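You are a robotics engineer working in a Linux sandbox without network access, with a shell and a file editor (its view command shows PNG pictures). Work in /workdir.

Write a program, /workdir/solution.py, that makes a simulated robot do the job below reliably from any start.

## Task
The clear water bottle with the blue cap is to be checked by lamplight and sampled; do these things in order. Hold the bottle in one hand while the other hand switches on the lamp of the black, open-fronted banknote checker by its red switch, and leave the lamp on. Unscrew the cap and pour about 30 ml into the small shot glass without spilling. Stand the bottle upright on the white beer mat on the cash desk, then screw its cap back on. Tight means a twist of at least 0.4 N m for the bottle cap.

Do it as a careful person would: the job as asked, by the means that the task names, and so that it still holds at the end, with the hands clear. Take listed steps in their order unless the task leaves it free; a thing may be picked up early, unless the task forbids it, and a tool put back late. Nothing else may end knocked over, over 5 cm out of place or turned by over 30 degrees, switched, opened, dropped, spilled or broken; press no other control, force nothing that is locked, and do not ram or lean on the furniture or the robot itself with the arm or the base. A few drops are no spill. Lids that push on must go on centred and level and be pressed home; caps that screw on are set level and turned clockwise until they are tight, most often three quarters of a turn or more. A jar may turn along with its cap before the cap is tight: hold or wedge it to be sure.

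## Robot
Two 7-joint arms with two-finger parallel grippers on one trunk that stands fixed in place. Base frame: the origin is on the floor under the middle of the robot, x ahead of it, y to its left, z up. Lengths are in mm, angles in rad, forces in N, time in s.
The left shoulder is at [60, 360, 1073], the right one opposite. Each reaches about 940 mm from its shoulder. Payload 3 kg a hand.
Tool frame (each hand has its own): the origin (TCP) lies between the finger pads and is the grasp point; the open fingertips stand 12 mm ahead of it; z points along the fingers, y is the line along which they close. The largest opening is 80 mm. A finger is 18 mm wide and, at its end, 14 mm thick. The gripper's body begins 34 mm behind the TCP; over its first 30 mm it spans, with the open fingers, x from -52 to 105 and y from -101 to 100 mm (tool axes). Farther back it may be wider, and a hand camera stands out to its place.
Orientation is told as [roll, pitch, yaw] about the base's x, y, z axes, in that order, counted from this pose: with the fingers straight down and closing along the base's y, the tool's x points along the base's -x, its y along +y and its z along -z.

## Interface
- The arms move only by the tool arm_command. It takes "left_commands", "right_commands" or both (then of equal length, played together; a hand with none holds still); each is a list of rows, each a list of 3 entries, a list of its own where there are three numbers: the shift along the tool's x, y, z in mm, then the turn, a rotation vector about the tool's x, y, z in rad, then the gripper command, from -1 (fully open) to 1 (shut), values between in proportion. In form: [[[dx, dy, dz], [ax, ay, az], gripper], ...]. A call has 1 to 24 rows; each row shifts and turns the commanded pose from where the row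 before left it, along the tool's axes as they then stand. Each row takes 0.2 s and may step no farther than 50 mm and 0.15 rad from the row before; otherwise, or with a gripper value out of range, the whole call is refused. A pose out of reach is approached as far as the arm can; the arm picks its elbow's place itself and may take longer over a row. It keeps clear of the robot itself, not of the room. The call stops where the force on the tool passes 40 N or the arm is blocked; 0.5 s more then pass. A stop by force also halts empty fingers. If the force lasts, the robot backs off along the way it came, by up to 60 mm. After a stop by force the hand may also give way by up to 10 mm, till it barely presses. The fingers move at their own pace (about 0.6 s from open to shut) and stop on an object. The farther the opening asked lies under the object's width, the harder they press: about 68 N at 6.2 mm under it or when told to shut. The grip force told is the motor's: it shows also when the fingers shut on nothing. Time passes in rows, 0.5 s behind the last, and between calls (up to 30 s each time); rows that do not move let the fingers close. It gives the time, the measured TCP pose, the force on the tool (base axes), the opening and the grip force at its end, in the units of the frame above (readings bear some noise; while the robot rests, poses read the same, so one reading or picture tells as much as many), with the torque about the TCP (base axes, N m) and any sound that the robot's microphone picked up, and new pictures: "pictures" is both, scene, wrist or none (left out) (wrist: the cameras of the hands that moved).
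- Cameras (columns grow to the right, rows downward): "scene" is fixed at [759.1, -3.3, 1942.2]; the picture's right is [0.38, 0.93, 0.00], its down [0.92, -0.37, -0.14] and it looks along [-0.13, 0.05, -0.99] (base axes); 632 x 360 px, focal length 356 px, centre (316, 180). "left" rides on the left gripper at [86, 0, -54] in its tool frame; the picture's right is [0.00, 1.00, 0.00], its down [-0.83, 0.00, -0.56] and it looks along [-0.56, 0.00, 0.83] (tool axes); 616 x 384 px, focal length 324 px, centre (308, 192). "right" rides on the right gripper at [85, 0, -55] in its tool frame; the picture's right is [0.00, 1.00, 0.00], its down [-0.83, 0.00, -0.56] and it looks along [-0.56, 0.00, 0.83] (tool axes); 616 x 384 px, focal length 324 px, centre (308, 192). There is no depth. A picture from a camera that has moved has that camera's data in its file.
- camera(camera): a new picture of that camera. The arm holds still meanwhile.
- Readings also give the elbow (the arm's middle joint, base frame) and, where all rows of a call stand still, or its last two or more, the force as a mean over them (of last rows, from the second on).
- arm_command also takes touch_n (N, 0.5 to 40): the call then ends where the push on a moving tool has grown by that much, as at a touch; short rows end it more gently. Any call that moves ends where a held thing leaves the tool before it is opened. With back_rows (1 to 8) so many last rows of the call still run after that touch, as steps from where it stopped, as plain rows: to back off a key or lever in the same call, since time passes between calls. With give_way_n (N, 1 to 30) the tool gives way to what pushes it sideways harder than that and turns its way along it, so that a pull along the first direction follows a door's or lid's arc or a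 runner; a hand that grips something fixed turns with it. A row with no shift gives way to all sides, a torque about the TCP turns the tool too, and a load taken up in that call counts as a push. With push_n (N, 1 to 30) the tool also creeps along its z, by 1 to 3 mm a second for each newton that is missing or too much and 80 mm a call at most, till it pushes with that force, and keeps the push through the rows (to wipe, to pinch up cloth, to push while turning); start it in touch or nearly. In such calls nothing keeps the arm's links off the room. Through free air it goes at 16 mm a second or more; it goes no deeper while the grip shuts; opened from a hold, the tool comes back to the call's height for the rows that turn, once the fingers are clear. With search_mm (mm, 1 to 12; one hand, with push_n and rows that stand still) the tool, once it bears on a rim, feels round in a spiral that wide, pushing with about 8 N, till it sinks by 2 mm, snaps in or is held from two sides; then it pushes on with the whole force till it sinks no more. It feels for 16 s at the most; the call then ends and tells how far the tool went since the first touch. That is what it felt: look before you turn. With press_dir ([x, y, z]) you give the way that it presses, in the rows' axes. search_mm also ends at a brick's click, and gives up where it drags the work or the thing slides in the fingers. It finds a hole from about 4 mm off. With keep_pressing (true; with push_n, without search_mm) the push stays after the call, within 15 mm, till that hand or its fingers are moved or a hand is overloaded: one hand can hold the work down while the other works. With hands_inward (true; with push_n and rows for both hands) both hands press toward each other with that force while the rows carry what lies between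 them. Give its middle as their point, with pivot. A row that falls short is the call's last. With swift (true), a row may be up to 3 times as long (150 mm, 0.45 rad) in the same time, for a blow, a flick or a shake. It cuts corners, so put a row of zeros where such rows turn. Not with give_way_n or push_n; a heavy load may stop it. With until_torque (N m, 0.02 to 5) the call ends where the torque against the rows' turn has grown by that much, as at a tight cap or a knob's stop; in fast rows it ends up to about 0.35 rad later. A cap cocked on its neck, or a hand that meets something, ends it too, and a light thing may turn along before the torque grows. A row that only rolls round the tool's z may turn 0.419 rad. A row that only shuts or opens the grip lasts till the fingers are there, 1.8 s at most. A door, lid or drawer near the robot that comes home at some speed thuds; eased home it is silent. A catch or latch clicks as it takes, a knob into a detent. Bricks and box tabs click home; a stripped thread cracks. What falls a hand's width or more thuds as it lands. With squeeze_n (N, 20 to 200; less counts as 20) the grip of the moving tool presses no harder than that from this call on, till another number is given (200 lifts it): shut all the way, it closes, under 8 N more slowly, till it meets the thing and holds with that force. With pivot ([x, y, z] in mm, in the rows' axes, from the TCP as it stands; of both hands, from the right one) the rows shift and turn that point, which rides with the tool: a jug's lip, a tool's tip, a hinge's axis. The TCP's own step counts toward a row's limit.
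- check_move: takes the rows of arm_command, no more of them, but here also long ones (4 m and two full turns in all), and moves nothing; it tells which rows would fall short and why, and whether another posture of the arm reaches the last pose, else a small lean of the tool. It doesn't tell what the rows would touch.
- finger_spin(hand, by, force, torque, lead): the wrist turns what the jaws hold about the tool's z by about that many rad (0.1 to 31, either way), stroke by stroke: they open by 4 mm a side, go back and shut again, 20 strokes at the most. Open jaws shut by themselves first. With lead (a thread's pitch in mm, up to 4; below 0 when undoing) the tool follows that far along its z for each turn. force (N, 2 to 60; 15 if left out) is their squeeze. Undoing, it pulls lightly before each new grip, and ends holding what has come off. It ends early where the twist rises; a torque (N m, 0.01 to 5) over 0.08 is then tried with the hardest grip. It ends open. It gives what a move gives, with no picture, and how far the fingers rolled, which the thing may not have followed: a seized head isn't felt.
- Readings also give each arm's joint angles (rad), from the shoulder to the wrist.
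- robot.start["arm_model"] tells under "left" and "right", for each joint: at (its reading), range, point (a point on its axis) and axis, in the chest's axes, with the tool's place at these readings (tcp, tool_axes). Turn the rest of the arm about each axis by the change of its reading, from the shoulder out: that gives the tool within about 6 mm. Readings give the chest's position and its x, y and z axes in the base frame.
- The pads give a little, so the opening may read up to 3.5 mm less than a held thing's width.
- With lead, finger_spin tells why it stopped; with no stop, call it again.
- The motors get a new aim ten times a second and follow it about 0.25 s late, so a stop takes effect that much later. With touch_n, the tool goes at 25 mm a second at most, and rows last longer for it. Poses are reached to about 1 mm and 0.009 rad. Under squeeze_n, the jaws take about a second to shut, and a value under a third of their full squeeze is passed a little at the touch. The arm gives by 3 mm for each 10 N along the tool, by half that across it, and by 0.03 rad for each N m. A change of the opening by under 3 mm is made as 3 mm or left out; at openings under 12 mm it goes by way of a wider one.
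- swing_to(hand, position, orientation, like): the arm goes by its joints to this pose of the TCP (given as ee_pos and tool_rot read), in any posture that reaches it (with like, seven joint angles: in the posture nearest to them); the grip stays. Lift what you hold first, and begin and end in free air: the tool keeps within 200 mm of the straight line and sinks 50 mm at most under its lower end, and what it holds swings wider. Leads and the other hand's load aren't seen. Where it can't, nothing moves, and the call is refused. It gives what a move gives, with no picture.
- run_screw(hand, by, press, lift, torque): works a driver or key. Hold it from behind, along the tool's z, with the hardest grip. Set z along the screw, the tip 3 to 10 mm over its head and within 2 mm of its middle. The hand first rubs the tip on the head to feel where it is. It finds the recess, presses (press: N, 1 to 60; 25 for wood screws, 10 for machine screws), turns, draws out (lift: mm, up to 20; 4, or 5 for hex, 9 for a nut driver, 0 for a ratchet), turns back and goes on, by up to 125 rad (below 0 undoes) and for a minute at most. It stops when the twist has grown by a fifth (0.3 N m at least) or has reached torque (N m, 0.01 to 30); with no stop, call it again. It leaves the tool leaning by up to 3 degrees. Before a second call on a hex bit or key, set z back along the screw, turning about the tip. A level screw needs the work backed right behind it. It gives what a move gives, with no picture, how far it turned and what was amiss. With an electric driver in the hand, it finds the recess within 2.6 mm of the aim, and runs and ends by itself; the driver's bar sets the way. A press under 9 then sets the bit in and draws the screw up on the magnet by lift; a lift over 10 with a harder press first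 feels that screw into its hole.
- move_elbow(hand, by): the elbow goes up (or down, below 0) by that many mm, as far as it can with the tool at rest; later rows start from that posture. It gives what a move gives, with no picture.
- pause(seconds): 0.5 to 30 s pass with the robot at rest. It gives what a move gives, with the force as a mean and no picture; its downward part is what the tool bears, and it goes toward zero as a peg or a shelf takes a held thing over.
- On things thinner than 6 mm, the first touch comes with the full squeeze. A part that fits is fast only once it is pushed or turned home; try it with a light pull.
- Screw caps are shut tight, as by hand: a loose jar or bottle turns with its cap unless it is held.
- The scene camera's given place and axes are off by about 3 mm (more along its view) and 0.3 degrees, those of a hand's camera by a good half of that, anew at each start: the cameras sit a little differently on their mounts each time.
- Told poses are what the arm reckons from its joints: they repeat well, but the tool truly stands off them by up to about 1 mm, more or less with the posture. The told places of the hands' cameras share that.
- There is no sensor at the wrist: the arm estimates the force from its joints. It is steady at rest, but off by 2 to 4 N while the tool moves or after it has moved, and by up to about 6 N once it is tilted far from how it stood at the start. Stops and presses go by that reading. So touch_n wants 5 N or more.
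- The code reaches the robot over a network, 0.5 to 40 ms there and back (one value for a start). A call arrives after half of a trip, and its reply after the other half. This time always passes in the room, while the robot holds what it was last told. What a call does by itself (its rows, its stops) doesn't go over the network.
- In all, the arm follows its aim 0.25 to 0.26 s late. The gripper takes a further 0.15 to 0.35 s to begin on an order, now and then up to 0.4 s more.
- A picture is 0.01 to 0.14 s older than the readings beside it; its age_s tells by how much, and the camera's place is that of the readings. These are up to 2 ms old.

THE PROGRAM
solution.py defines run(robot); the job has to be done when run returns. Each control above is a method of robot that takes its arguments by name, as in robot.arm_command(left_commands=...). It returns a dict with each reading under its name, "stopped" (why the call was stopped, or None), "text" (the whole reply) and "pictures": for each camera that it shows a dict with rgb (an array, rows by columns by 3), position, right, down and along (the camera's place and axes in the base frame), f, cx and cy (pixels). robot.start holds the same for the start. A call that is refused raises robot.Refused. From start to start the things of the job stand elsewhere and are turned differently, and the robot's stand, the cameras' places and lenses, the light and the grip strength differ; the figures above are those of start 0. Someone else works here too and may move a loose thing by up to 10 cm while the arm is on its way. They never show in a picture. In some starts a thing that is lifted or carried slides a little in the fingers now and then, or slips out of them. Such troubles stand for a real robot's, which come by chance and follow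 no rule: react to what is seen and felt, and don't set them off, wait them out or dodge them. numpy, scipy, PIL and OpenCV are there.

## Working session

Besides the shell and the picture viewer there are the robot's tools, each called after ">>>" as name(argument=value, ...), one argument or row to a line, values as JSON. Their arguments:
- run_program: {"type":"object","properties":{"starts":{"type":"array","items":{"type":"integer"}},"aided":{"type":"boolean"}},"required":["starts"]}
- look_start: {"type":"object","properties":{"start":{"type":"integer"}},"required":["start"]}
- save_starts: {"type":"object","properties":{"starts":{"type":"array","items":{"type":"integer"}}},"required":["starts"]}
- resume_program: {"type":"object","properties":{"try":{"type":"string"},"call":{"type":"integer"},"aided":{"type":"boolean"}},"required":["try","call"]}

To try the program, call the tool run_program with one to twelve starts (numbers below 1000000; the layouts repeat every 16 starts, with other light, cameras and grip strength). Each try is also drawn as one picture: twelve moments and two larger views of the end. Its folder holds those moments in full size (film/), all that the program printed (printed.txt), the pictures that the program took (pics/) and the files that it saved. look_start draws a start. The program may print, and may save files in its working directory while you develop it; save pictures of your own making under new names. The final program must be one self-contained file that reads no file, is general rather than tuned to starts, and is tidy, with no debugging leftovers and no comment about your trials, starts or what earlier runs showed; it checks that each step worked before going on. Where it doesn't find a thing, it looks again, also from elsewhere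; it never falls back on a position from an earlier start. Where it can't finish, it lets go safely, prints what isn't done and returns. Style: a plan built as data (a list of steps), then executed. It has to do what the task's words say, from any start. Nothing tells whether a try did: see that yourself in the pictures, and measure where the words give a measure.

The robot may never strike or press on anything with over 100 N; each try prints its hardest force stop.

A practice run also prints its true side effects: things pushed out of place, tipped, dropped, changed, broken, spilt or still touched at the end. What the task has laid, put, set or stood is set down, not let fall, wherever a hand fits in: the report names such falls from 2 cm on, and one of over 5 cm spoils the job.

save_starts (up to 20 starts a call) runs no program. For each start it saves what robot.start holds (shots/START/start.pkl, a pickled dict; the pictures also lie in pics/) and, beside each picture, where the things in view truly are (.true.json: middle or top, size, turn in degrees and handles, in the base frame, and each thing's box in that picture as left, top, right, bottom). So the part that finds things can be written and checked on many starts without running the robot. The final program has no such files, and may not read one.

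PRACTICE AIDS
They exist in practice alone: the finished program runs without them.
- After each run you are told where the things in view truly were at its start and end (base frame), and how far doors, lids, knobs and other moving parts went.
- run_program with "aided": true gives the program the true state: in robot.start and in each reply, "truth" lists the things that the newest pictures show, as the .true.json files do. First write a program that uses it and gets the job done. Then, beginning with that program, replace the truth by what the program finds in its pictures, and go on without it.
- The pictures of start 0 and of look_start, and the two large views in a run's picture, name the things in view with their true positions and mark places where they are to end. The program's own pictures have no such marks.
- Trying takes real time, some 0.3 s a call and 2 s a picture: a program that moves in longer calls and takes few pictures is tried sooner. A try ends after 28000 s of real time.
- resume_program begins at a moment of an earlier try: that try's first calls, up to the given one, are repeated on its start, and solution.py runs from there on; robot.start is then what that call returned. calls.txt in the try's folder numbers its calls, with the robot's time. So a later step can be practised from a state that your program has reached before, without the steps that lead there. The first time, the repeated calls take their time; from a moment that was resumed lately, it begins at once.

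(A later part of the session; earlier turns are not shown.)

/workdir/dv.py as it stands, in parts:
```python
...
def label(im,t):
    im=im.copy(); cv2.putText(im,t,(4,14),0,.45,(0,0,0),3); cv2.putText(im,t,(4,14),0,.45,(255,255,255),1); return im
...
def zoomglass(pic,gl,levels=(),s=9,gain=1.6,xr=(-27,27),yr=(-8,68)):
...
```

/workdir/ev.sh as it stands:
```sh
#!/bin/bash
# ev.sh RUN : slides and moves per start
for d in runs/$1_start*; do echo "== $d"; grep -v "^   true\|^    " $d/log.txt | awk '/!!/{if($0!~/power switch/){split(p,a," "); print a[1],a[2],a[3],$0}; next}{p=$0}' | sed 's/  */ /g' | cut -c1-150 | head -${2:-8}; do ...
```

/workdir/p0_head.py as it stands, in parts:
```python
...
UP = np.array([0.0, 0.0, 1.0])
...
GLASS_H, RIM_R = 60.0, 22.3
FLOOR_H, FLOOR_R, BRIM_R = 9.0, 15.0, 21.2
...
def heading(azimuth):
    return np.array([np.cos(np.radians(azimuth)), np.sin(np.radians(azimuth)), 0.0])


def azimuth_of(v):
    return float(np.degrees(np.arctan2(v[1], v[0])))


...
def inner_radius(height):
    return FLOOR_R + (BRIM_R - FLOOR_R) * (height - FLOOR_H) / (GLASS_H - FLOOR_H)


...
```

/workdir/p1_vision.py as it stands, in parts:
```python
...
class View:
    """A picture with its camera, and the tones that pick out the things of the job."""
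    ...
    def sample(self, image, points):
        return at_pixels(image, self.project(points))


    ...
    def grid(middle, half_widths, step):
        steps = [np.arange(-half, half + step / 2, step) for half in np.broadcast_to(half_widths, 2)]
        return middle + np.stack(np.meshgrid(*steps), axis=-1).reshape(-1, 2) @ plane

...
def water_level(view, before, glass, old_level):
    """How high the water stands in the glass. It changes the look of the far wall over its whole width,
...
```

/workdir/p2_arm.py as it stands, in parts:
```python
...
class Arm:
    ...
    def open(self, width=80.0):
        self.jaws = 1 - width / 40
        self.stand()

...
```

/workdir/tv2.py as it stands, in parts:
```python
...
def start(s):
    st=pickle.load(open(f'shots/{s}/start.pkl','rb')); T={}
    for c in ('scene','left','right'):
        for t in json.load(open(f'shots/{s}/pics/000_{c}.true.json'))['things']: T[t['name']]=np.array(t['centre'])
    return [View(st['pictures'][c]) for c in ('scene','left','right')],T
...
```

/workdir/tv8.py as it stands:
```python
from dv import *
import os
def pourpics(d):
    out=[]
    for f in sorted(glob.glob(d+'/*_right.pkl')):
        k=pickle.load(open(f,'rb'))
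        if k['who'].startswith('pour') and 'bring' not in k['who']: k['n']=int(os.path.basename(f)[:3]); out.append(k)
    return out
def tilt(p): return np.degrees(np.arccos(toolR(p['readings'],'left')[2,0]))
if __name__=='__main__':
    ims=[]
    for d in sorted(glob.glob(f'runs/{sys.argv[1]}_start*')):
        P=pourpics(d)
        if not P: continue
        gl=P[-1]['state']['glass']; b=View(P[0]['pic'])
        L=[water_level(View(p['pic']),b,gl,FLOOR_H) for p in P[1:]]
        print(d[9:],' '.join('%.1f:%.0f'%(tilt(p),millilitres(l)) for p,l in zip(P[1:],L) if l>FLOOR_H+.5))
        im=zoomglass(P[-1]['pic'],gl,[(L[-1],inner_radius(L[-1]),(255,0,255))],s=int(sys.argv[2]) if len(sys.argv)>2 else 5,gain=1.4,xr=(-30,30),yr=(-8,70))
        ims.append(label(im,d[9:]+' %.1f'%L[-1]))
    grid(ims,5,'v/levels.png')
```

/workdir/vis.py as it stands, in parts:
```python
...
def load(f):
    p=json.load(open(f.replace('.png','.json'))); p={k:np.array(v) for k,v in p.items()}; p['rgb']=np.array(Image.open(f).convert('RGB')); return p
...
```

>>> run_program(
  starts=[30,27,23,17,42],
  aided=true,
)

```text
start 30: the program ran to its end; ended at 310 s after 352 calls; force stops 0; side effects: none; picture: runs/022_start30/film.png
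truly, at the start (base frame, mm): water bottle middle [579.0, 135.0, 1019.0], turned 110.0 degrees; note checker power switch middle [959.0, -100.0, 1021.0], turned to -25.0 degrees (shut -25.0, open 25.0); shot glass middle [653.0, -78.0, 930.0], turned 168.0 degrees; beer mat middle [603.0, -178.0, 901.0], turned -154.0 degrees; bottle cap middle [579.0, 135.0, 1132.0], turned 110.0 degrees; ink pad middle [620.0, 280.0, 906.0], turned -90.0 degrees; one-unit coin middle [600.0, 365.0, 901.0], turned -107.0 degrees; one-unit coin middle [600.0, 400.0, 901.0], turned -60.0 degrees
truly, at the end (base frame, mm): water bottle middle [599.0, -180.0, 1021.0], turned 77.0 degrees; note checker power switch middle [959.0, -100.0, 1033.0], turned to 24.9 degrees (shut -25.0, open 25.0); shot glass middle [653.0, -78.0, 930.0], turned 168.0 degrees; beer mat middle [603.0, -178.0, 901.0], turned -154.0 degrees; bottle cap middle [599.0, -180.0, 1134.0], turned 84.0 degrees; card terminal clear key middle [717.0, -201.0, 939.0], slid to -0.0 (shut 0.0, open 3.0); card terminal 7 key middle [744.0, -201.0, 939.0], slid to -0.0 (shut 0.0, open 3.0); card terminal 0 key middle [717.0, -230.0, 939.0], slid to -0.0 (shut 0.0, open 3.0); payment card middle [610.0, -270.0, 900.0], turned -90.0 degrees; card terminal 8 key middle [744.0, -230.0, 939.0], slid to -0.0 (shut 0.0, open 3.0); card terminal 4 key middle [771.0, -201.0, 939.0], slid to -0.0 (shut 0.0, open 3.0); card terminal OK key middle [717.0, -259.0, 939.0], slid to -0.0 (shut 0.0, open 3.0); card terminal 5 key middle [771.0, -230.0, 939.0], slid to -0.0 (shut 0.0, open 3.0); card terminal 9 key middle [744.0, -259.0, 939.0], slid to -0.0 (shut 0.0, open 3.0); card terminal 1 key middle [798.0, -201.0, 939.0],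 slid to -0.0 (shut 0.0, open 3.0)
truly, parts that move: note checker power switch turns from -25 (shut) to 25 (open) degrees: -25 at the start, -25 to 24.9 on the way, 24.9 at the end; coin counter crank turns from 0 (shut) to 360 (open) degrees: -0 at the start, -0 to -0 on the way, -0 at the end; token drawer slides from 0 (shut) to 336 (open) mm: 0 at the start, 0 to 0 on the way, 0 at the end; card terminal clear key slides from 0 (shut) to 3 (open) mm: -0 at the start, -0 to -0 on the way, -0 at the end; card terminal 0 key slides from 0 (shut) to 3 (open) mm: -0 at the start, -0 to -0 on the way, -0 at the end; card terminal 1 key slides from 0 (shut) to 3 (open) mm: -0 at the start, -0 to -0 on the way, -0 at the end; card terminal 4 key slides from 0 (shut) to 3 (open) mm: -0 at the start, -0 to -0 on the way, -0 at the end; card terminal 2 key slides from 0 (shut) to 3 (open) mm: -0 at the start, -0 to -0 on the way, -0 at the end
fake {'bottle': (50, 70), 'mat': (30, -80)}
The glass holds about 28 ml.
stand the bottle on the mat: the beer mat is not where it was
Done.

start 27: the program ran to its end; ended at 476 s after 656 calls; force stops 0; side effects: none; picture: runs/022_start27/film.png
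truly, at the start (base frame, mm): water bottle middle [804.0, 274.0, 1019.0], turned -179.0 degrees; note checker power switch middle [959.0, -100.0, 1021.0], turned to -25.0 degrees (shut -25.0, open 25.0); shot glass middle [622.0, -56.0, 930.0], turned 142.0 degrees; beer mat middle [569.0, 162.0, 901.0], turned -97.0 degrees; bottle cap middle [804.0, 274.0, 1132.0], turned -179.0 degrees; ink pad middle [620.0, 280.0, 906.0], turned -90.0 degrees
truly, at the end (base frame, mm): water bottle middle [567.0, 159.0, 1021.0], turned 131.0 degrees; note checker power switch middle [959.0, -100.0, 1033.0], turned to 24.9 degrees (shut -25.0, open 25.0); shot glass middle [622.0, -56.0, 930.0], turned 142.0 degrees; beer mat middle [569.0, 162.0, 901.0], turned -97.0 degrees; bottle cap middle [567.0, 159.0, 1134.0], turned 158.0 degrees; ink pad middle [620.0, 280.0, 906.0], turned -90.0 degrees; one-unit coin middle [600.0, 365.0, 901.0], turned -107.0 degrees; one-unit coin middle [600.0, 400.0, 901.0], turned -60.0 degrees; brass token middle [640.0, 400.0, 901.0], turned -88.0 degrees
truly, parts that move: note checker power switch turns from -25 (shut) to 25 (open) degrees: -25 at the start, -25 to 24.9 on the way, 24.9 at the end; label printer print key slides from 0 (shut) to 3 (open) mm: -0 at the start, -0 to -0 on the way, -0 at the end; coin counter crank turns from 0 (shut) to 360 (open) degrees: -0 at the start, -0 to -0 on the way, -0 at the end; card terminal 1 key slides from 0 (shut) to 3 (open) mm: -0 at the start, -0 to -0 on the way, -0 at the end; card terminal 4 key slides from 0 (shut) to 3 (open) mm: -0 at the start, -0 to -0 on the way, -0 at the end; card terminal 2 key slides from 0 (shut) to 3 (open) mm: -0 at the start, -0 to -0 on the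 way, -0 at the end; card terminal 7 key slides from 0 (shut) to 3 (open) mm: -0 at the start, -0 to -0 on the way, -0 at the end; card terminal 5 key slides from 0 (shut) to 3 (open) mm: -0 at the start, -0 to -0 on the way, -0 at the end
fake {'late': (20, 70), 'mat': (60, -70)}
pour the sample: the shot glass is not where it was
pour the sample: the sample is too small
The glass holds about 30 ml.
stand the bottle on the mat: the beer mat is not where it was
Done.

start 23: the program ran to its end; ended at 282 s after 356 calls; force stops 0; side effects: none; picture: runs/022_start23/film.png
truly, at the start (base frame, mm): water bottle middle [793.0, 172.0, 1019.0], turned 3.0 degrees; note checker power switch middle [959.0, -200.0, 1021.0], turned to -25.0 degrees (shut -25.0, open 25.0); shot glass middle [693.0, -236.0, 930.0], turned 152.0 degrees; beer mat middle [605.0, -76.0, 901.0], turned 121.0 degrees; bottle cap middle [793.0, 172.0, 1132.0], turned 3.0 degrees
truly, at the end (base frame, mm): water bottle middle [606.0, -78.0, 1021.0], turned -43.0 degrees; note checker power switch middle [959.0, -200.0, 1033.0], turned to 24.9 degrees (shut -25.0, open 25.0); shot glass middle [693.0, -236.0, 930.0], turned 152.0 degrees; beer mat middle [605.0, -76.0, 901.0], turned 121.0 degrees; bottle cap middle [606.0, -78.0, 1134.0], turned -27.0 degrees; ink pad middle [620.0, 180.0, 906.0], turned -90.0 degrees; banknote without a foil stripe middle [750.0, 50.0, 900.0], its own corners [[709.0, 111.0, 900.0], [723.0, -18.0, 900.0], [791.0, -11.0, 900.0], [777.0, 118.0, 900.0]], 100% lying open; coin counter crank middle [847.0, 75.0, 945.0], turned to -0.0 degrees (shut 0.0, open 360.0)
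truly, parts that move: note checker power switch turns from -25 (shut) to 25 (open) degrees: -25 at the start, -25 to 24.9 on the way, 24.9 at the end; label printer print key slides from 0 (shut) to 3 (open) mm: -0 at the start, -0 to -0 on the way, -0 at the end; coin counter crank turns from 0 (shut) to 360 (open) degrees: -0 at the start, -0 to -0 on the way, -0 at the end; token drawer slides from 0 (shut) to 336 (open) mm: 0 at the start, 0 to 0 on the way, 0 at the end; card terminal clear key slides from 0 (shut) to 3 (open) mm: -0 at the start, -0 to -0 on the way, -0 at the end; card terminal 1 key slides from 0 (shut) to 3 (open) mm: -0 at the start, -0 to -0 on the way, -0 at the end; card terminal 4 key slides from 0 (shut) to 3 (open) mm: -0 at the start, -0 to -0 on the way, -0 at the end; card terminal 2 key slides from 0 (shut) to 3 (open) mm: -0 at the start, -0 to -0 on the way, -0 at the end
fake {'bottle': (-70, 60), 'glass': (-60, -70)}
The glass holds about 29 ml.
Done.

start 17: the program ran to its end; ended at 330 s after 412 calls; force stops 0; side effects: none; picture: runs/022_start17/film.png
truly, at the start (base frame, mm): water bottle middle [586.0, 152.0, 1019.0], turned -39.0 degrees; note checker power switch middle [959.0, -100.0, 1021.0], turned to -25.0 degrees (shut -25.0, open 25.0); shot glass middle [583.0, -164.0, 930.0], turned -145.0 degrees; beer mat middle [641.0, -7.0, 901.0], turned -26.0 degrees; bottle cap middle [586.0, 152.0, 1132.0], turned -39.0 degrees; till coffee key middle [800.0, -420.0, 1085.0], slid to -0.0 (shut 0.0, open 3.0); card terminal 0 key middle [717.0, -230.0, 939.0], slid to -0.0 (shut 0.0, open 3.0); card terminal OK key middle [717.0, -259.0, 939.0], slid to -0.0 (shut 0.0, open 3.0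); card terminal clear key middle [717.0, -201.0, 939.0], slid to -0.0 (shut 0.0, open 3.0); card terminal 8 key middle [744.0, -230.0, 939.0], slid to -0.0 (shut 0.0, open 3.0); card terminal 9 key middle [744.0, -259.0, 939.0], slid to -0.0 (shut 0.0, open 3.0); card terminal 7 key middle [744.0, -201.0, 939.0], slid to -0.0 (shut 0.0, open 3.0); till soda key middle [800.0, -475.0, 1085.0], slid to -0.0 (shut 0.0, open 3.0); payment card middle [610.0, -270.0, 900.0], turned -90.0 degrees; card terminal 5 key middle [771.0, -230.0, 939.0], slid to -0.0 (shut 0.0, open 3.0); card terminal 6 key middle [771.0, -259.0, 939.0], slid to -0.0 (shut 0.0, open 3.0)
truly, at the end (base frame, mm): water bottle middle [642.0, -7.0, 1021.0], turned -73.0 degrees; note checker power switch middle [960.0, -100.0, 1033.0], turned to 24.9 degrees (shut -25.0, open 25.0); shot glass middle [583.0, -164.0, 930.0], turned -145.0 degrees; beer mat middle [641.0, -7.0, 901.0], turned -26.0 degrees; bottle cap middle [642.0, -7.0, 1134.0], turned -51.0 degrees; card terminal clear key middle [717.0, -201.0, 939.0], slid to -0.0 (shut 0.0, open 3.0); card terminal 0 key middle [717.0, -230.0, 939.0], slid to -0.0 (shut 0.0, open 3.0); coin counter crank middle [847.0, 175.0, 945.0], turned to -0.0 degrees (shut 0.0, open 360.0); banknote without a foil stripe middle [750.0, 150.0, 900.0], its own corners [[709.0, 211.0, 900.0], [723.0, 82.0, 900.0], [791.0, 89.0, 900.0], [777.0, 218.0, 900.0]], 100% lying open; card terminal 7 key middle [744.0, -201.0, 939.0], slid to -0.0 (shut 0.0, open 3.0); card terminal OK key middle [717.0, -259.0, 939.0], slid to -0.0 (shut 0.0, open 3.0); card terminal 8 key middle [744.0, -230.0, 939.0], slid to -0.0 (shut 0.0, open 3.0)
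truly, parts that move: note checker power switch turns from -25 (shut) to 25 (open) degrees: -25 at the start, -25 to 24.9 on the way, 24.9 at the end; till coffee key slides from 0 (shut) to 3 (open) mm: -0 at the start, -0 to -0 on the way, -0 at the end; card terminal 0 key slides from 0 (shut) to 3 (open) mm: -0 at the start, -0 to -0 on the way, -0 at the end; card terminal OK key slides from 0 (shut) to 3 (open) mm: -0 at the start, -0 to -0 on the way, -0 at the end; card terminal clear key slides from 0 (shut) to 3 (open) mm: -0 at the start, -0 to -0 on the way, -0 at the end; card terminal 8 key slides from 0 (shut) to 3 (open) mm: -0 at the start, -0 to -0 on the way, -0 at the end; card terminal 9 key slides from 0 (shut) to 3 (open) mm: -0 at the start, -0 to -0 on the way, -0 at the end; card terminal 7 key slides from 0 (shut) to 3 (open) mm: -0 at the start, -0 to -0 on the way, -0 at the end
fake {'bottle': (80, -40), 'mat': (-40, 30)}
The glass holds about 30 ml.
stand the bottle on the mat: the beer mat is not where it was
stand the bottle on the mat: the bottle does not stand in the middle of the beer mat
Done.

start 42: the program ran to its end; ended at 227 s after 291 calls; force stops 0; side effects: water bottle/cap tipped; water bottle/cap is still touched; picture: runs/022_start42/film.png
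truly, at the start (base frame, mm): water bottle middle [801.0, 337.0, 1019.0], turned 63.0 degrees; note checker power switch middle [959.0, -50.0, 1021.0], turned to -25.0 degrees (shut -25.0, open 25.0); shot glass middle [630.0, -105.0, 930.0], turned -80.0 degrees; beer mat middle [649.0, 29.0, 901.0], turned -148.0 degrees; bottle cap middle [801.0, 337.0, 1132.0], turned 63.0 degrees; payment card middle [610.0, -220.0, 900.0], turned -90.0 degrees; card terminal clear key middle [717.0, -151.0, 939.0], slid to -0.0 (shut 0.0, open 3.0); card terminal 0 key middle [717.0, -180.0, 939.0], slid to -0.0 (shut 0.0, open 3.0); card terminal OK key middle [717.0, -209.0, 939.0], slid to -0.0 (shut 0.0, open 3.0); ink pad middle [620.0, 330.0, 906.0], turned -90.0 degrees; till coffee key middle [800.0, -370.0, 1085.0], slid to -0.0 (shut 0.0, open 3.0); card terminal 7 key middle [744.0, -151.0, 939.0], slid to -0.0 (shut 0.0, open 3.0); card terminal 8 key middle [744.0, -180.0, 939.0], slid to -0.0 (shut 0.0, open 3.0); one-unit coin middle [600.0, 415.0, 901.0], turned -107.0 degrees; card terminal 9 key middle [744.0, -209.0, 939.0], slid to -0.0 (shut 0.0, open 3.0); one-unit coin middle [600.0, 450.0, 901.0], turned -60.0 degrees
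truly, at the end (base frame, mm): water bottle middle [657.0, 2.0, 1021.0], turned 9.0 degrees; note checker power switch middle [959.0, -50.0, 1033.0], turned to 24.9 degrees (shut -25.0, open 25.0); shot glass middle [630.0, -105.0, 930.0], turned -80.0 degrees; beer mat middle [649.0, 29.0, 901.0], turned -148.0 degrees; bottle cap middle [494.0, -130.0, 1211.0], turned -13.0 degrees; payment card middle [610.0, -220.0, 900.0], turned -90.0 degrees; card terminal clear key middle [717.0, -151.0, 939.0], slid to -0.0 (shut 0.0, open 3.0); card terminal 0 key middle [717.0, -180.0, 939.0], slid to -0.0 (shut 0.0, open 3.0); card terminal OK key middle [717.0, -209.0, 939.0], slid to -0.0 (shut 0.0, open 3.0); card terminal 7 key middle [744.0, -151.0, 939.0], slid to -0.0 (shut 0.0, open 3.0); card terminal 8 key middle [744.0, -180.0, 939.0], slid to -0.0 (shut 0.0, open 3.0); card terminal 9 key middle [744.0, -209.0, 939.0], slid to -0.0 (shut 0.0, open 3.0); card terminal 4 key middle [771.0, -151.0, 939.0], slid to -0.0 (shut 0.0, open 3.0); card terminal 5 key middle [771.0, -180.0, 939.0], slid to -0.0 (shut 0.0, open 3.0); card terminal 6 key middle [771.0, -209.0, 939.0], slid to -0.0 (shut 0.0, open 3.0); card terminal 1 key middle [798.0, -151.0, 939.0], slid to -0.0 (shut 0.0, open 3.0)
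truly, parts that move: note checker power switch turns from -25 (shut) to 25 (open) degrees: -25 at the start, -25 to 24.9 on the way, 24.9 at the end; card terminal clear key slides from 0 (shut) to 3 (open) mm: -0 at the start, -0 to -0 on the way, -0 at the end; card terminal 0 key slides from 0 (shut) to 3 (open) mm: -0 at the start, -0 to -0 on the way, -0 at the end; card terminal OK key slides from 0 (shut) to 3 (open) mm: -0 at the start, -0 to -0 on the way, -0 at the end; till coffee key slides from 0 (shut) to 3 (open) mm: -0 at the start, -0 to -0 on the way, -0 at the end; card terminal 7 key slides from 0 (shut) to 3 (open) mm: -0 at the start, -0 to -0 on the way, -0 at the end; card terminal 8 key slides from 0 (shut) to 3 (open) mm: -0 at the start, -0 to -0 on the way, -0 at the end; card terminal 9 key slides from 0 (shut) to 3 (open) mm: -0 at the start, -0 to -0 on the way, -0 at the end
fake {'bottle': (-20, -95), 'late': (-60, 10), 'lever': (0, 40)}
pour the sample: the shot glass is not where it was
The glass holds about 28 ml.
stand the bottle on the mat: the right hand fell short of its aim
stand the bottle on the mat: the right hand fell short of its aim
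stand the bottle on the mat: the right hand fell short of its aim
stand the bottle on the mat: the right hand fell short of its aim
letting go: the right hand fell short of its aim
Not done: stand the bottle on the mat; screw the cap on; clear the hands
```

```bash
cd /workdir && grep -n "r \[" runs/022_start42/log.txt | tail -22 | sed -e 's/ F \[.* q / q /' -e 's/  */ /g' | cut -c1-330; python3 - <<'E'
import pickle
s=pickle.load(open('shots/0/start.pkl','rb'))
m=s['arm_model']['right']
print([j['range'] for j in (m['joints'] if isinstance(m,dict) and 'joints' in m else m)])
E
```

```text
417: find LOW_RIM [ 631.7 -101.2 960. ] score 0.86 err [ 58.7 39.8 -66. ]
421: find LOW_RIM [ 631.7 -101.2 960. ] score 0.83 err [ 58.7 39.8 -66. ]
425: find LOW_RIM [ 631.8 -101.1 960. ] score 0.82 err [ 58.8 39.9 -66. ]
429: find LOW_RIM [ 631.8 -101.5 960. ] score 0.82 err [ 58.8 39.5 -66. ]
433: find LOW_RIM [ 631.7 -101.2 960. ] score 0.84 err [ 58.7 39.8 -66. ]
437: find LOW_RIM [ 631.7 -101.3 960. ] score 0.85 err [ 58.7 39.7 -66. ]
441: find LOW_RIM [ 631.8 -101.3 960. ] score 0.86 err [ 58.8 39.7 -66. ]
447: find LOW_RIM [ 631.7 -101.6 960. ] score 0.83 err [ 58.7 39.4 -66. ]
451: find LOW_RIM [ 631.6 -101.4 960. ] score 0.81 err [ 58.6 39.6 -66. ]
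455: find LOW_RIM [ 631.7 -101.3 960. ] score 0.84 err [ 58.7 39.7 -66. ]
459:257 t194.6 pour:794 pause r [ 573.4 -140.9 1026.7] q [ 1. -0. -0.5 2.3 2.2 0.1 -2.3] 
463: find LOW_RIM [ 631.8 -101.2 960. ] score 0.85 err [ 58.8 39.8 -66. ]
469:264 t203.0 pour:802/clear_right:617 arm_c r [ 541.6 -162.3 1057.7] q [ 1. -0.2 -0.5 2.4 2.1 -0. -2.2] 
471:266 t205.6 pour:802/clear_right:618 arm_c r [ 541.7 -161.9 1206.6] q [ 1.7 -0.5 -1. 2. 2.4 -0.6 -2.7] 
473:268 t207.9 pour:802/clear_right:620 arm_c r [ 541.6 -161.7 1206.1] q [ 1.6 -0.4 -0.9 2. 2.6 -0.5 -0.2] 
475:270 t209.7 pour:802/clear_right:622 arm_c r [ 480.1 -162.2 1215.8] q [ 1.3 -0.5 -0.6 2.1 2.5 -0.6 -0. ] 
477:272 t211.8 hold_bottle:576/see_top:513/view_of:472 arm_c r [ 500.1 -138.2 1214.9] q [ 1.4 -0.4 -0.8 2. 2.9 -0.6 -0.8] ['right hand out of reach, approached as far as the arm can: row 7 (row 7: joint 5, 6 at its end (1 is at the shoulder); short by 9.0 mm and 0.14 rad)']
479:274 t212.7 recover:873/clear_right:622 arm_c r [ 479.7 -149.9 1215.3] q [ 1.3 -0.4 -0.6 2.1 2.8 -0.6 -0.8] 
481:276 t214.2 hold_bottle:576/see_top:513/view_of:472 arm_c r [ 485. -144.1 1213.5] q [ 1.3 -0.4 -0.7 2. 2.8 -0.6 -0.9] ['right hand out of reach, approached as far as the arm can: row 4 (row 4: joint 5, 6 at its end (1 is at the shoulder); short by 6.0 mm and 0.07 rad)']
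483:278 t215.5 hold_bottle:576/see_top:513/view_of:472 arm_c r [ 489.3 -138.9 1212. ] q [ 1.4 -0.4 -0.7 2. 2.9 -0.6 -1. ] ['right hand out of reach, approached as far as the arm can: row 4 (row 4: joint 5, 6 at its end (1 is at the shoulder); short by 6.0 mm and 0.07 rad)']
485:280 t216.6 hold_bottle:576/see_top:513/view_of:472 arm_c r [ 492.3 -135.7 1211.2] q [ 1.4 -0.4 -0.8 2. 2.8 -0.6 -1. ] ['right hand out of reach, approached as far as the arm can: row 3 (row 3: joint 5, 6 at its end (1 is at the shoulder); short by 4.0 mm and 0.052 rad)']
496:290 t226.8 let_go:888/lay_cap_down:878 arm_c r [ 493.9 -130.2 1210.5] q [ 1.4 -0.4 -0.8 2. 2.9 -0.6 -1.1] ['right hand out of reach, approached as far as the arm can: row 2 (row 2: joint 5, 6 at its end (1 is at the shoulder); short by 5.0 mm and 0.035 rad)']Traceback (most recent call last):
  File "<stdin>", line 4, in <module>
TypeError: string indices must be integers, not 'str'
```

```bash
cd /workdir && python3 tv8.py 022; grep -n "water_level" runs/022_start27/log.txt | awk '{printf "%s ",$3}'; echo; ./ev.sh 022 12
```

```text
start17 80.5:3 80.5:3 80.5:5 80.5:4 80.6:6 80.6:6 80.6:8 80.6:6 81.0:11 81.0:14 81.0:13 81.0:16 81.0:16 81.0:16 81.0:19 81.0:18 81.2:20 81.2:21 81.2:23 81.2:24 81.2:26 81.2:25 81.2:24 81.6:35 81.6:28 75.6:30
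start23 68.8:2 68.8:2 68.8:2 68.8:2 69.3:2 70.0:2 70.5:2 71.3:2 71.7:2 72.2:2 72.7:2 73.5:2 74.2:2 74.7:2 75.3:2 75.9:2 76.5:2 77.1:2 77.6:2 78.2:2 78.8:2 79.4:2 79.9:2 80.5:2 81.2:2 81.8:2 82.2:2 82.8:2 83.5:2 84.1:2 84.7:9 84.7:10 84.7:10 84.7:14 84.7:17 84.7:17 84.7:19 84.7:19 84.7:19 84.7:21 84.7:22 84.7:22 84.7:24 84.7:25 84.7:26 84.7:27 84.7:28 84.7:28 78.8:29
start27 82.2:4 82.2:6 82.2:35 82.2:15 82.2:37 82.2:16 82.2:37 82.2:37 76.5:12 81.5:12 81.7:12 81.9:12 81.9:12 82.5:15 82.5:15 82.5:16 82.5:16 82.7:18 82.7:18 82.7:19 82.7:38 82.7:37 76.8:26 81.6:26 81.8:26 82.2:19 82.4:26 82.4:27 76.7:19 68.1:26 68.1:26 68.3:19 68.5:19 68.8:19 69.0:19 69.0:19 69.8:19 69.8:19 69.9:19 70.1:19 70.5:19 70.6:19 71.1:19 71.3:26 71.5:19 71.5:19 72.3:19 72.3:19 72.4:19 72.6:26 73.0:19 73.2:19 73.5:25 73.7:19 73.9:19 74.3:19 74.5:19 74.8:19 75.0:19 75.5:19 75.4:19 75.6:19 76.0:19 76.1:19 76.6:19 76.7:19 77.1:19 77.3:19 77.3:19 78.1:19 78.1:19 78.2:19 78.4:38 78.9:19 79.0:38 79.2:38 79.7:38 79.7:38 80.3:38 80.3:38 80.5:38 80.9:38 81.1:38 81.4:38 81.6:38 81.8:38 82.0:38 82.4:38 82.6:38 82.6:38 82.6:38 82.6:38 82.8:38 82.8:38 82.8:38 82.8:38 83.0:38 83.4:38 83.6:38 83.6:38 77.7:38
start30 68.4:1 68.9:1 69.3:1 70.1:1 70.5:1 71.3:1 71.7:1 72.4:1 72.8:1 73.7:1 74.1:1 74.9:1 75.3:1 75.8:1 76.6:1 77.0:1 77.8:1 78.2:1 79.1:1 80.2:12 80.2:11 80.2:14 80.2:14 80.2:18 80.2:18 80.2:19 80.2:21 80.2:23 80.2:20 80.2:36 80.2:37 74.5:28
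start42 84.0:4 84.0:3 84.0:4 84.0:5 84.5:5 84.5:14 84.5:14 84.5:14 84.5:16 84.5:16 84.5:17 84.5:18 84.5:19 84.5:20 84.5:21 84.5:22 84.5:23 84.5:23 84.5:23 84.7:26 84.7:27 84.7:28 78.9:28
9.0 9.0 9.0 9.0 9.0 9.0 9.0 9.0 9.0 9.0 9.0 9.0 9.0 9.0 9.0 9.0 9.0 9.0 9.0 9.0 9.0 9.0 9.0 9.0 15.0 17.0 46.2 27.2 48.0 28.2 47.5 48.0 24.8 24.8 24.5 24.8 24.5 27.5 27.8 28.5 28.5 30.2 30.8 31.5 48.2 48.0 38.2 38.2 38.2 31.8 38.2 38.8 32.0 32.0 32.0 32.0 32.0 32.0 32.0 32.0 32.0 32.0 32.0 32.0 32.0 32.0 32.0 32.0 32.0 32.0 32.0 32.0 32.0 32.0 32.0 32.0 32.0 32.0 32.0 32.0 32.0 32.0 32.0 32.0 32.0 32.0 32.0 32.0 32.0 32.0 32.0 32.0 32.0 32.0 32.0 32.0 32.0 32.0 32.0 32.0 32.0 32.0 32.0 32.0 32.0 32.0 32.0 32.0 32.0 32.0 32.0 33.8 34.0 34.2 34.5 35.5 35.8 36.0 36.2 37.0 34.8 40.5 41.8 42.2 
== runs/022_start17
19 t17.0 hold_bottle:573 !! SLID water bottle [ 0.9 -0.5 4. ] -> [-13.6 -0.4 3.2]
300 t245.8 stand_on_mat:825/regrip:561/set_down:557 !! MOVED water bottle [641.0, -7.0, 1021.0] -> [635.0, -8.0, 1021.0] 
302 t246.9 stand_on_mat:825/regrip:562 !! MOVED water bottle [635.0, -8.0, 1021.0] -> [633.0, 2.0, 1021.0] 
== runs/022_start23
== runs/022_start27
578 t399.6 stand_on_mat:825/regrip:561/set_down:557 !! MOVED water bottle [568.0, 162.0, 1021.0] -> [568.0, 160.0, 1021.0] 
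== runs/022_start30
== runs/022_start42
284 t221.2 let_go:888/clear_left:607/set_down:557 !! MOVED water bottle [659.0, 3.0, 1021.0] -> [657.0, 2.0, 1021.0] 
```

```bash
cd /workdir && for s in 42 27; do echo; grep -n " r \[" runs/022_start$s/log.txt | grep -v find | grep -i "pour\|check_glass\|recover" | head -24 | sed -e 's/ F \[.* q / q /' -e 's/  */ /g' -e 's/arm_c r//' | cut -c1-200; done; python3 - <<'E'
import pickle
s=pickle.load(open('shots/0/start.pkl','rb'))
m=s['arm_model']['right']
print(m.keys()); print(m['range'])
E
cat kin.py | head -70
```

```text
40:24 t22.2 check_glass:483/view_of:472  [ 489.1 -129.1 1163.4] q [ 0.3 -0.3 0.2 2.2 0. 1.1 0.3] 
86:60 t66.1 check_glass:483/view_of:472  [ 488.2 -129.5 1162.3] q [ 0.5 -0.3 0. 2.2 -0.1 1.1 0.3] 
142:105 t115.9 check_glass:483/view_of:472  [ 487.6 -127.8 1163.3] q [ 0.4 -0.3 0.1 2.2 -0. 1.1 0.3] 
149:110 t118.8 pour:781/_bring:1022/bring_to_glass:748/hold_bottle:576/see_top:513/view_of:472  [ 539.2 -33.2 1225.6] q [ 0.5 -0.2 0.1 2.1 0. 0.7 -0. ] 
154:113 t120.8 pour:781/_bring:1022/bring_to_glass:749  [ 523.7 -140.9 1079.4] q [ 1.4 -0.5 -0.9 2.7 0.9 -0.1 -1.2] 
159:116 t122.2 recover:873/clear_right:617  [ 494.3 -169.8 1111.5] q [ 1. -0.6 -0.5 2.8 0.8 0. -1.1] 
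161:118 t123.9 recover:873/clear_right:618  [ 494.8 -169.2 1206.6] q [ 0.6 -0.6 -0.2 2.6 0.6 0.3 -0.8] 
168:123 t127.2 check_glass:483/view_of:472  [ 430.9 -132.4 1163.7] q [ 0.2 -0.5 0.3 2.4 0.1 1.1 0.2] 
175:128 t132.8 pour:781/_bring:1022/bring_to_glass:748/hold_bottle:576/see_top:513/view_of:472  [ 593.1 -32.8 1226.1] q [ 0.2 -0.1 0.3 2. 0. 0.7 0.1] 
180:131 t135.8 pour:781/_bring:1022/bring_to_glass:749  [ 573.9 -140.2 1082. ] q [ 1.1 -0.1 -0.5 2.3 1.8 -0. -1.8] 
197:143 t147.6 pour:782  [ 573.3 -141.1 1026.7] q [ 1. -0. -0.5 2.3 2.2 0.1 -2.3] 
459:257 t194.6 pour:794 pause r [ 573.4 -140.9 1026.7] q [ 1. -0. -0.5 2.3 2.2 0.1 -2.3] 
469:264 t203.0 pour:802/clear_right:617  [ 541.6 -162.3 1057.7] q [ 1. -0.2 -0.5 2.4 2.1 -0. -2.2] 
471:266 t205.6 pour:802/clear_right:618  [ 541.7 -161.9 1206.6] q [ 1.7 -0.5 -1. 2. 2.4 -0.6 -2.7] 
473:268 t207.9 pour:802/clear_right:620  [ 541.6 -161.7 1206.1] q [ 1.6 -0.4 -0.9 2. 2.6 -0.5 -0.2] 
475:270 t209.7 pour:802/clear_right:622  [ 480.1 -162.2 1215.8] q [ 1.3 -0.5 -0.6 2.1 2.5 -0.6 -0. ] 
479:274 t212.7 recover:873/clear_right:622  [ 479.7 -149.9 1215.3] q [ 1.3 -0.4 -0.6 2.1 2.8 -0.6 -0.8] 

34:21 t20.2 check_glass:483/view_of:472  [ 485.1 -105.4 1163.2] q [ 0.4 -0.3 0.1 2.2 0. 1. 0.2] 
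82:59 t65.5 check_glass:483/view_of:472  [ 486. -106. 1162.6] q [ 0.5 -0.3 0. 2.2 -0. 1. 0.2] 
142:108 t114.6 check_glass:483/view_of:472  [ 484.6 -106.8 1163.5] q [ 0.4 -0.3 0.1 2.2 0. 1. 0.2] 
149:113 t122.2 pour:781/_bring:1022/bring_to_glass:748/hold_bottle:576/see_top:513/view_of:472  [ 613.1 71.6 1226.5] q [ 0.5 0.1 0.2 1.7 0. 0.8 -0.1] 
154:116 t124.5 pour:781/_bring:1022/bring_to_glass:749  [ 580.6 -19.3 1080.3] q [ 0.7 0.1 -0.3 2.2 -1.6 -0.1 1.5] 
159:119 t125.9 recover:873/clear_right:617  [ 547.6 -37.9 1112.6] q [ 0.7 -0.1 -0.3 2.4 -1.3 -0.1 1.2] 
161:121 t127.7 recover:873/clear_right:618  [ 547.5 -38.2 1205.1] q [ 1.1 -0.3 -0.5 2.3 -0.7 0.2 0.6] 
163:123 t129.2 recover:873/clear_right:622  [ 480.3 -150.4 1214.7] q [ 1. -0.7 -0.5 2.6 -0.8 0.3 0.5] 
170:128 t133.3 check_glass:483/view_of:472  [ 516.5 -60.1 1163.6] q [ 1.6 -0.3 -0.9 2.1 -0.3 1.1 0.2] 
177:133 t139.3 pour:781/_bring:1022/bring_to_glass:748/hold_bottle:576/see_top:513/view_of:472  [ 587.2 6.7 1226.5] q [ 1.6 -0.1 -1. 1.9 -0.1 0.7 0.1] 
182:136 t141.1 pour:781/_bring:1022/bring_to_glass:749  [ 564.6 -94. 1080.2] q [ 1.6 -0.2 -1.2 2.6 -0.4 -0.2 0.1] 
199:148 t152.5 pour:782  [ 565.8 -96.3 1027.1] q [ 2.3 -0.2 -1.8 2.6 -0.2 -0.4 -0.1] 
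381:233 t189.8 pour:794 pause r [ 565.8 -96.6 1027.1] q [ 2.2 -0.2 -1.8 2.6 -0.2 -0.4 -0.1] 
453:263 t205.6 pour:794 pause r [ 565.8 -96.6 1027.2] q [ 2.2 -0.2 -1.8 2.6 -0.2 -0.4 -0.1] 
491:283 t217.7 pour:794 pause r [ 565.8 -96.6 1027.2] q [ 2.2 -0.2 -1.8 2.6 -0.2 -0.4 -0.1] 
503:292 t229.8 recover:873/clear_right:617  [ 536.2 -120.2 1059.2] q [ 1.4 -0.2 -1. 2.7 -0.3 -0.3 -0. ] 
505:294 t232.3 recover:873/clear_right:618  [ 534.8 -119.9 1205.7] q [ 1. -0.5 -0.5 2.5 -0.2 0.1 -0.1] 
507:296 t233.4 recover:873/clear_right:622  [ 479.8 -149.5 1214.8] q [ 0.8 -0.7 -0.4 2.7 -0.2 0.2 -0. ] 
514:301 t237.3 check_glass:483/view_of:472  [ 485.3 -107.1 1163.4] q [ 0.9 -0.3 -0.3 2.2 -0.2 1.1 0.3] 
519:304 t239.2 pour:781/_bring:1022/bring_to_glass:748/hold_bottle:576/see_top:513/view_of:472  [ 588.7 7.8 1228.8] q [ 1. -0. -0.4 1.9 -0. 0.7 -0. ] 
524:307 t241.3 pour:781/_bring:1022/bring_to_glass:749  [ 566.1 -95.6 1080.4] q [ 1.7 -0.3 -1.1 2.6 0.3 -0.2 -0.6] 
541:319 t252.3 pour:782  [ 566.4 -95.7 1027.2] q [ 2.2 -0.3 -1.7 2.6 0.3 -0.4 -0.6] 
951:518 t337.9 pour:794 pause r [ 566.4 -95.9 1027.4] q [ 2.2 -0.3 -1.7 2.6 0.3 -0.4 -0.6] 
961:525 t346.5 pour:802/clear_right:617  [ 535.4 -119.8 1059.2] q [ 1.6 -0.3 -1. 2.7 0.3 -0.3 -0.6] 
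dict_keys(['at', 'range', 'point', 'axis', 'slides', 'tcp', 'tool_axes'])
[[-2.86234, 2.86234], [-1.72788, 1.72788], [-2.86234, 2.86234], [0.10472, 3.03687], [-2.86234, 2.86234], [-0.57596, 3.12414], [-3.64774, 2.07694]]
import pickle, numpy as np
from scipy.spatial.transform import Rotation as Rot
R0=np.diag([-1.,1,-1])
def rpy2R(r): return Rot.from_euler('xyz',r).as_matrix()@R0
def R2rpy(R): return Rot.from_matrix(R@R0.T).as_euler('xyz')
def rv(v): return Rot.from_rotvec(v).as_matrix()
def rod(a,t):
    K=np.array([[0,-a[2],a[1]],[a[2],0,-a[0]],[-a[1],a[0],0]])
    return np.eye(3)+np.sin(t)*K+(1-np.cos(t))*K@K
class Arm:
    def __init__(s,st,side):
        m=st['arm_model'][side]
        s.at=np.array(m['at']); s.ax=np.array(m['axis']); s.ax/=np.linalg.norm(s.ax,axis=1)[:,None]
        s.pt=np.array(m['point'])+st['chest position']; s.rng=np.array(m['range'])
        s.tcp=np.array(m['tcp'])+st['chest position']; s.R=Rot.from_matrix(np.array(m['tool_axes']).T).as_matrix()
    def fk(s,q):
        R=np.eye(3);t=np.zeros(3);A=[];P=[]
        for i in range(7):
            A.append(R@s.ax[i]);P.append(R@s.pt[i]+t)
            Ri=rod(s.ax[i],q[i]-s.at[i]); t=t+R@(s.pt[i]-Ri@s.pt[i]); R=R@Ri
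        return R@s.tcp+t,R@s.R,np.array(A),np.array(P)
    def ik(s,p,R,q0,it=80,w=0.1):
        q=np.array(q0,float);mid=s.rng.mean(1);half=(s.rng[:,1]-s.rng[:,0])/2
        for k in range(it):
            pp,RR,A,P=s.fk(q)
            e=np.r_[(p-pp)/300,Rot.from_matrix(R@RR.T).as_rotvec()]
            J=np.r_[np.cross(A,pp-P).T/300,A.T]
            Ji=J.T@np.linalg.inv(J@J.T+1e-3*np.eye(6))
            g=-((q-mid)/half)**7*w*(k<it-10)
            dq=Ji@e+(np.eye(7)-Ji@J)@g
            n=np.abs(dq).max()
            if n>0.3:dq*=0.3/n
            q=np.clip(q+dq,s.rng[:,0],s.rng[:,1])
            if n<1e-4:break
        pp,RR,A,P=s.fk(q)
        return q,np.linalg.norm(p-pp)+300*np.linalg.norm(Rot.from_matrix(R@RR.T).as_rotvec())
    def margin(s,q): return np.minimum(q-s.rng[:,0],s.rng[:,1]-q).min()
def side(az,up=1,dip=0):
    z=np.array([np.cos(az)*np.cos(dip),np.sin(az)*np.cos(dip),-np.sin(dip)])
    x=up*np.array([np.cos(az)*np.sin(dip),np.sin(az)*np.sin(dip),np.cos(dip)])
    return np.c_[x,np.cross(z,x),z]
st=pickle.load(open('/workdir/shots/0/start.pkl','rb'))
L=Arm(st,'left');Rr=Arm(st,'right')
np.set_printoptions(precision=2,suppress=True,linewidth=160)
def spheres(arm,q):
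    p,R,A,P=arm.fk(q); W=P[4]; hub=A[5]; f=W-P[3]; f/=np.linalg.norm(f)
    a5=A[4]*np.sign(A[4]@f)
    if arm is L: hub=-hub
    off=P[6]-W-107*R[:,2]
    S=[(P[3],65),(W-220*a5,58),(W-150*a5+55*hub,45),(W-80*a5+85*hub,40),(W+80*hub,55),(W+50*hub,55),(W,52),(W+off,52),(W+off-35*R[:,2],48),(W+off+70*R[:,2],52)]
    for y in (-75,-40,0,40,75): S.append((p+R@[0,y,-62],33))
    S.append((p+R@[86,0,-54],26))
    return S
```

```bash
cd /workdir && cat > tv20.py <<'E'
from tv8 import *
d='runs/'+sys.argv[1]; P=pourpics(d); gl=P[-1]['state']['glass']; b=View(P[0]['pic'])
idx=[int(a) for a in sys.argv[2].split(',')]
ims=[];ch=[]
for i in idx:
    p=P[i]; v=View(p['pic']); l=water_level(v,b,gl,FLOOR_H)
    ims.append(label(zoomglass(p['pic'],gl,[(l,inner_radius(l),(255,0,255))],s=4.5,gain=1.4,xr=(-28,28),yr=(-6,74)),'     %d: %.1f'%(i,l)))
    c=np.abs(v.log-b.log-np.median(v.log-b.log,axis=(0,1))).max(axis=2)
    q=dict(p['pic']); q['rgb']=np.repeat((c*400).clip(0,255).astype(np.uint8)[...,None],3,2)
    ch.append(zoomglass(q,gl,[],s=4.5,gain=1,xr=(-28,28),yr=(-6,74)))
grid(ims+ch,len(idx),'v/levels.png')
E
python3 tv20.py 022_start27 0,26,27,28,29,31,33
```

```text
(no output)
```

View /workdir/v/levels.png

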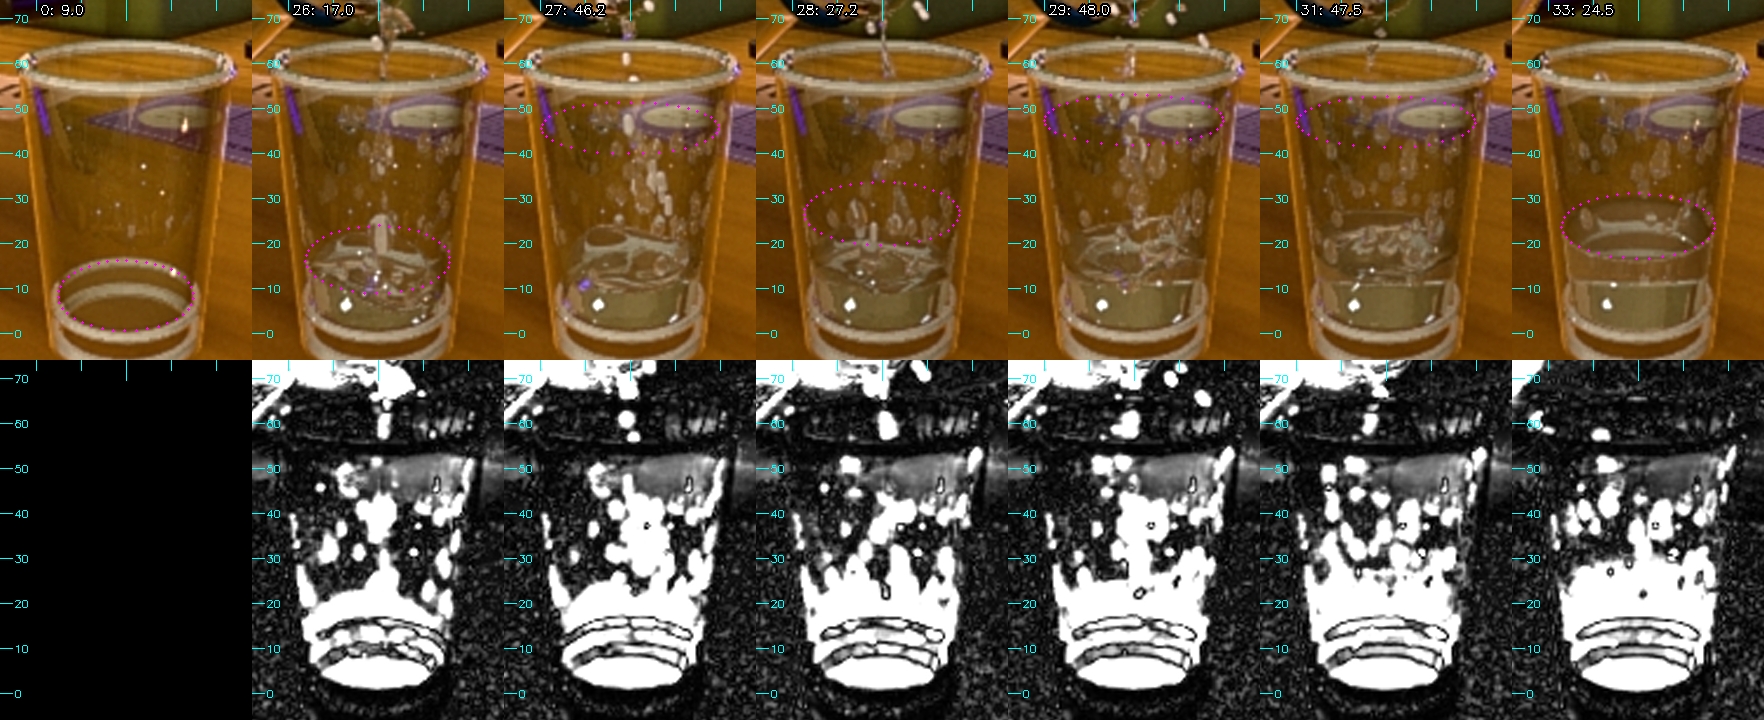

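```bash
cd /workdir && cat > tv21.py <<'E'
from tv8 import *
S=[]
for d in sorted(glob.glob('runs/0*_start*')):
    if int(d[5:8])<12: continue
    P=pourpics(d); sess=[]
    for p in P:
        if '/' not in p['who'] or not sess: sess.append([])
        sess[-1].append(p)
    for k,P in enumerate(sess):
        if len(P)<5: continue
        gl=P[-1]['state']['glass']; b=View(P[0]['pic'])
        heights=np.arange(7,GLASS_H-4,0.25); away=azimuth_of(gl-b.position)
        arc=np.array([heading(away+a) for a in np.degrees(np.arcsin(np.linspace(-0.92,0.92,41)))])
        wall=gl+heights[:,None,None]*UP+inner_radius(heights)[:,None,None]*arc
        B=b.sample(b.log,wall); X=[]
        for p in P[1:]:
            v=View(p['pic']); X.append(v.sample(v.log,wall)-np.median(v.log-b.log,axis=(0,1)))
        S.append(dict(name=d[5:]+'.%d'%k,B=B,X=np.array(X),old=P[0]['state'].get('level',9.0),tilt=[tilt(p) for p in P[1:]],last=P[-1]['pic'],gl=gl,cam=b.position))
        print(S[-1]['name'],len(X),S[-1]['old'],(b.position-gl))
pickle.dump(S,open('v/pours.pk','wb'))
E
python3 tv21.py; python3 - <<'E'
from dv import *
S=pickle.load(open('v/pours.pk','rb'))
rows=[[],[],[]]
for s in S:
    D=s['X'][-1]-s['B']
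    f=lambda a:cv2.resize(np.repeat((a*255).clip(0,255).astype(np.uint8)[::-1,:,None],3,2),(76,196))
    rows[0].append(cv2.resize((np.exp(s['X'][-1])*1.4-8).clip(0,255).astype(np.uint8)[::-1],(76,196)))
    rows[1].append(f(np.abs(D).max(axis=2)))
    rows[2].append(f(np.ptp(D,axis=2)))
grid([np.pad(i,((0,3),(0,3),(0,0)),constant_values=128) for r in rows for i in r],len(S),'v/levels.png')
E
```

```text
014_start1.0 46 9.0 [-116.6 -117.3   94.2]
014_start29.0 40 9.0 [-117.3 -115.6   95.3]
019_start11.0 38 9.0 [-131.5  -99.3   94.6]
019_start14.0 44 9.0 [-147.   -75.    94.2]
019_start26.0 52 9.0 [-136.5  -93.7   93.9]
019_start29.0 48 9.0 [-117.7 -115.7   95.3]
019_start7.0 50 9.0 [-146.4  -76.    94.6]
022_start17.0 47 9.0 [-116.  -116.5   94.9]
022_start23.0 50 9.0 [-145.2  -75.1   94.6]
022_start27.0 53 9.0 [-131.9  -99.2   94.1]
022_start27.1 71 32.0 [-131.3  -98.3   94.3]
022_start30.0 33 9.0 [-147.   -75.2   94.7]
022_start42.0 50 9.0 [-137.   -92.3   94. ]
```

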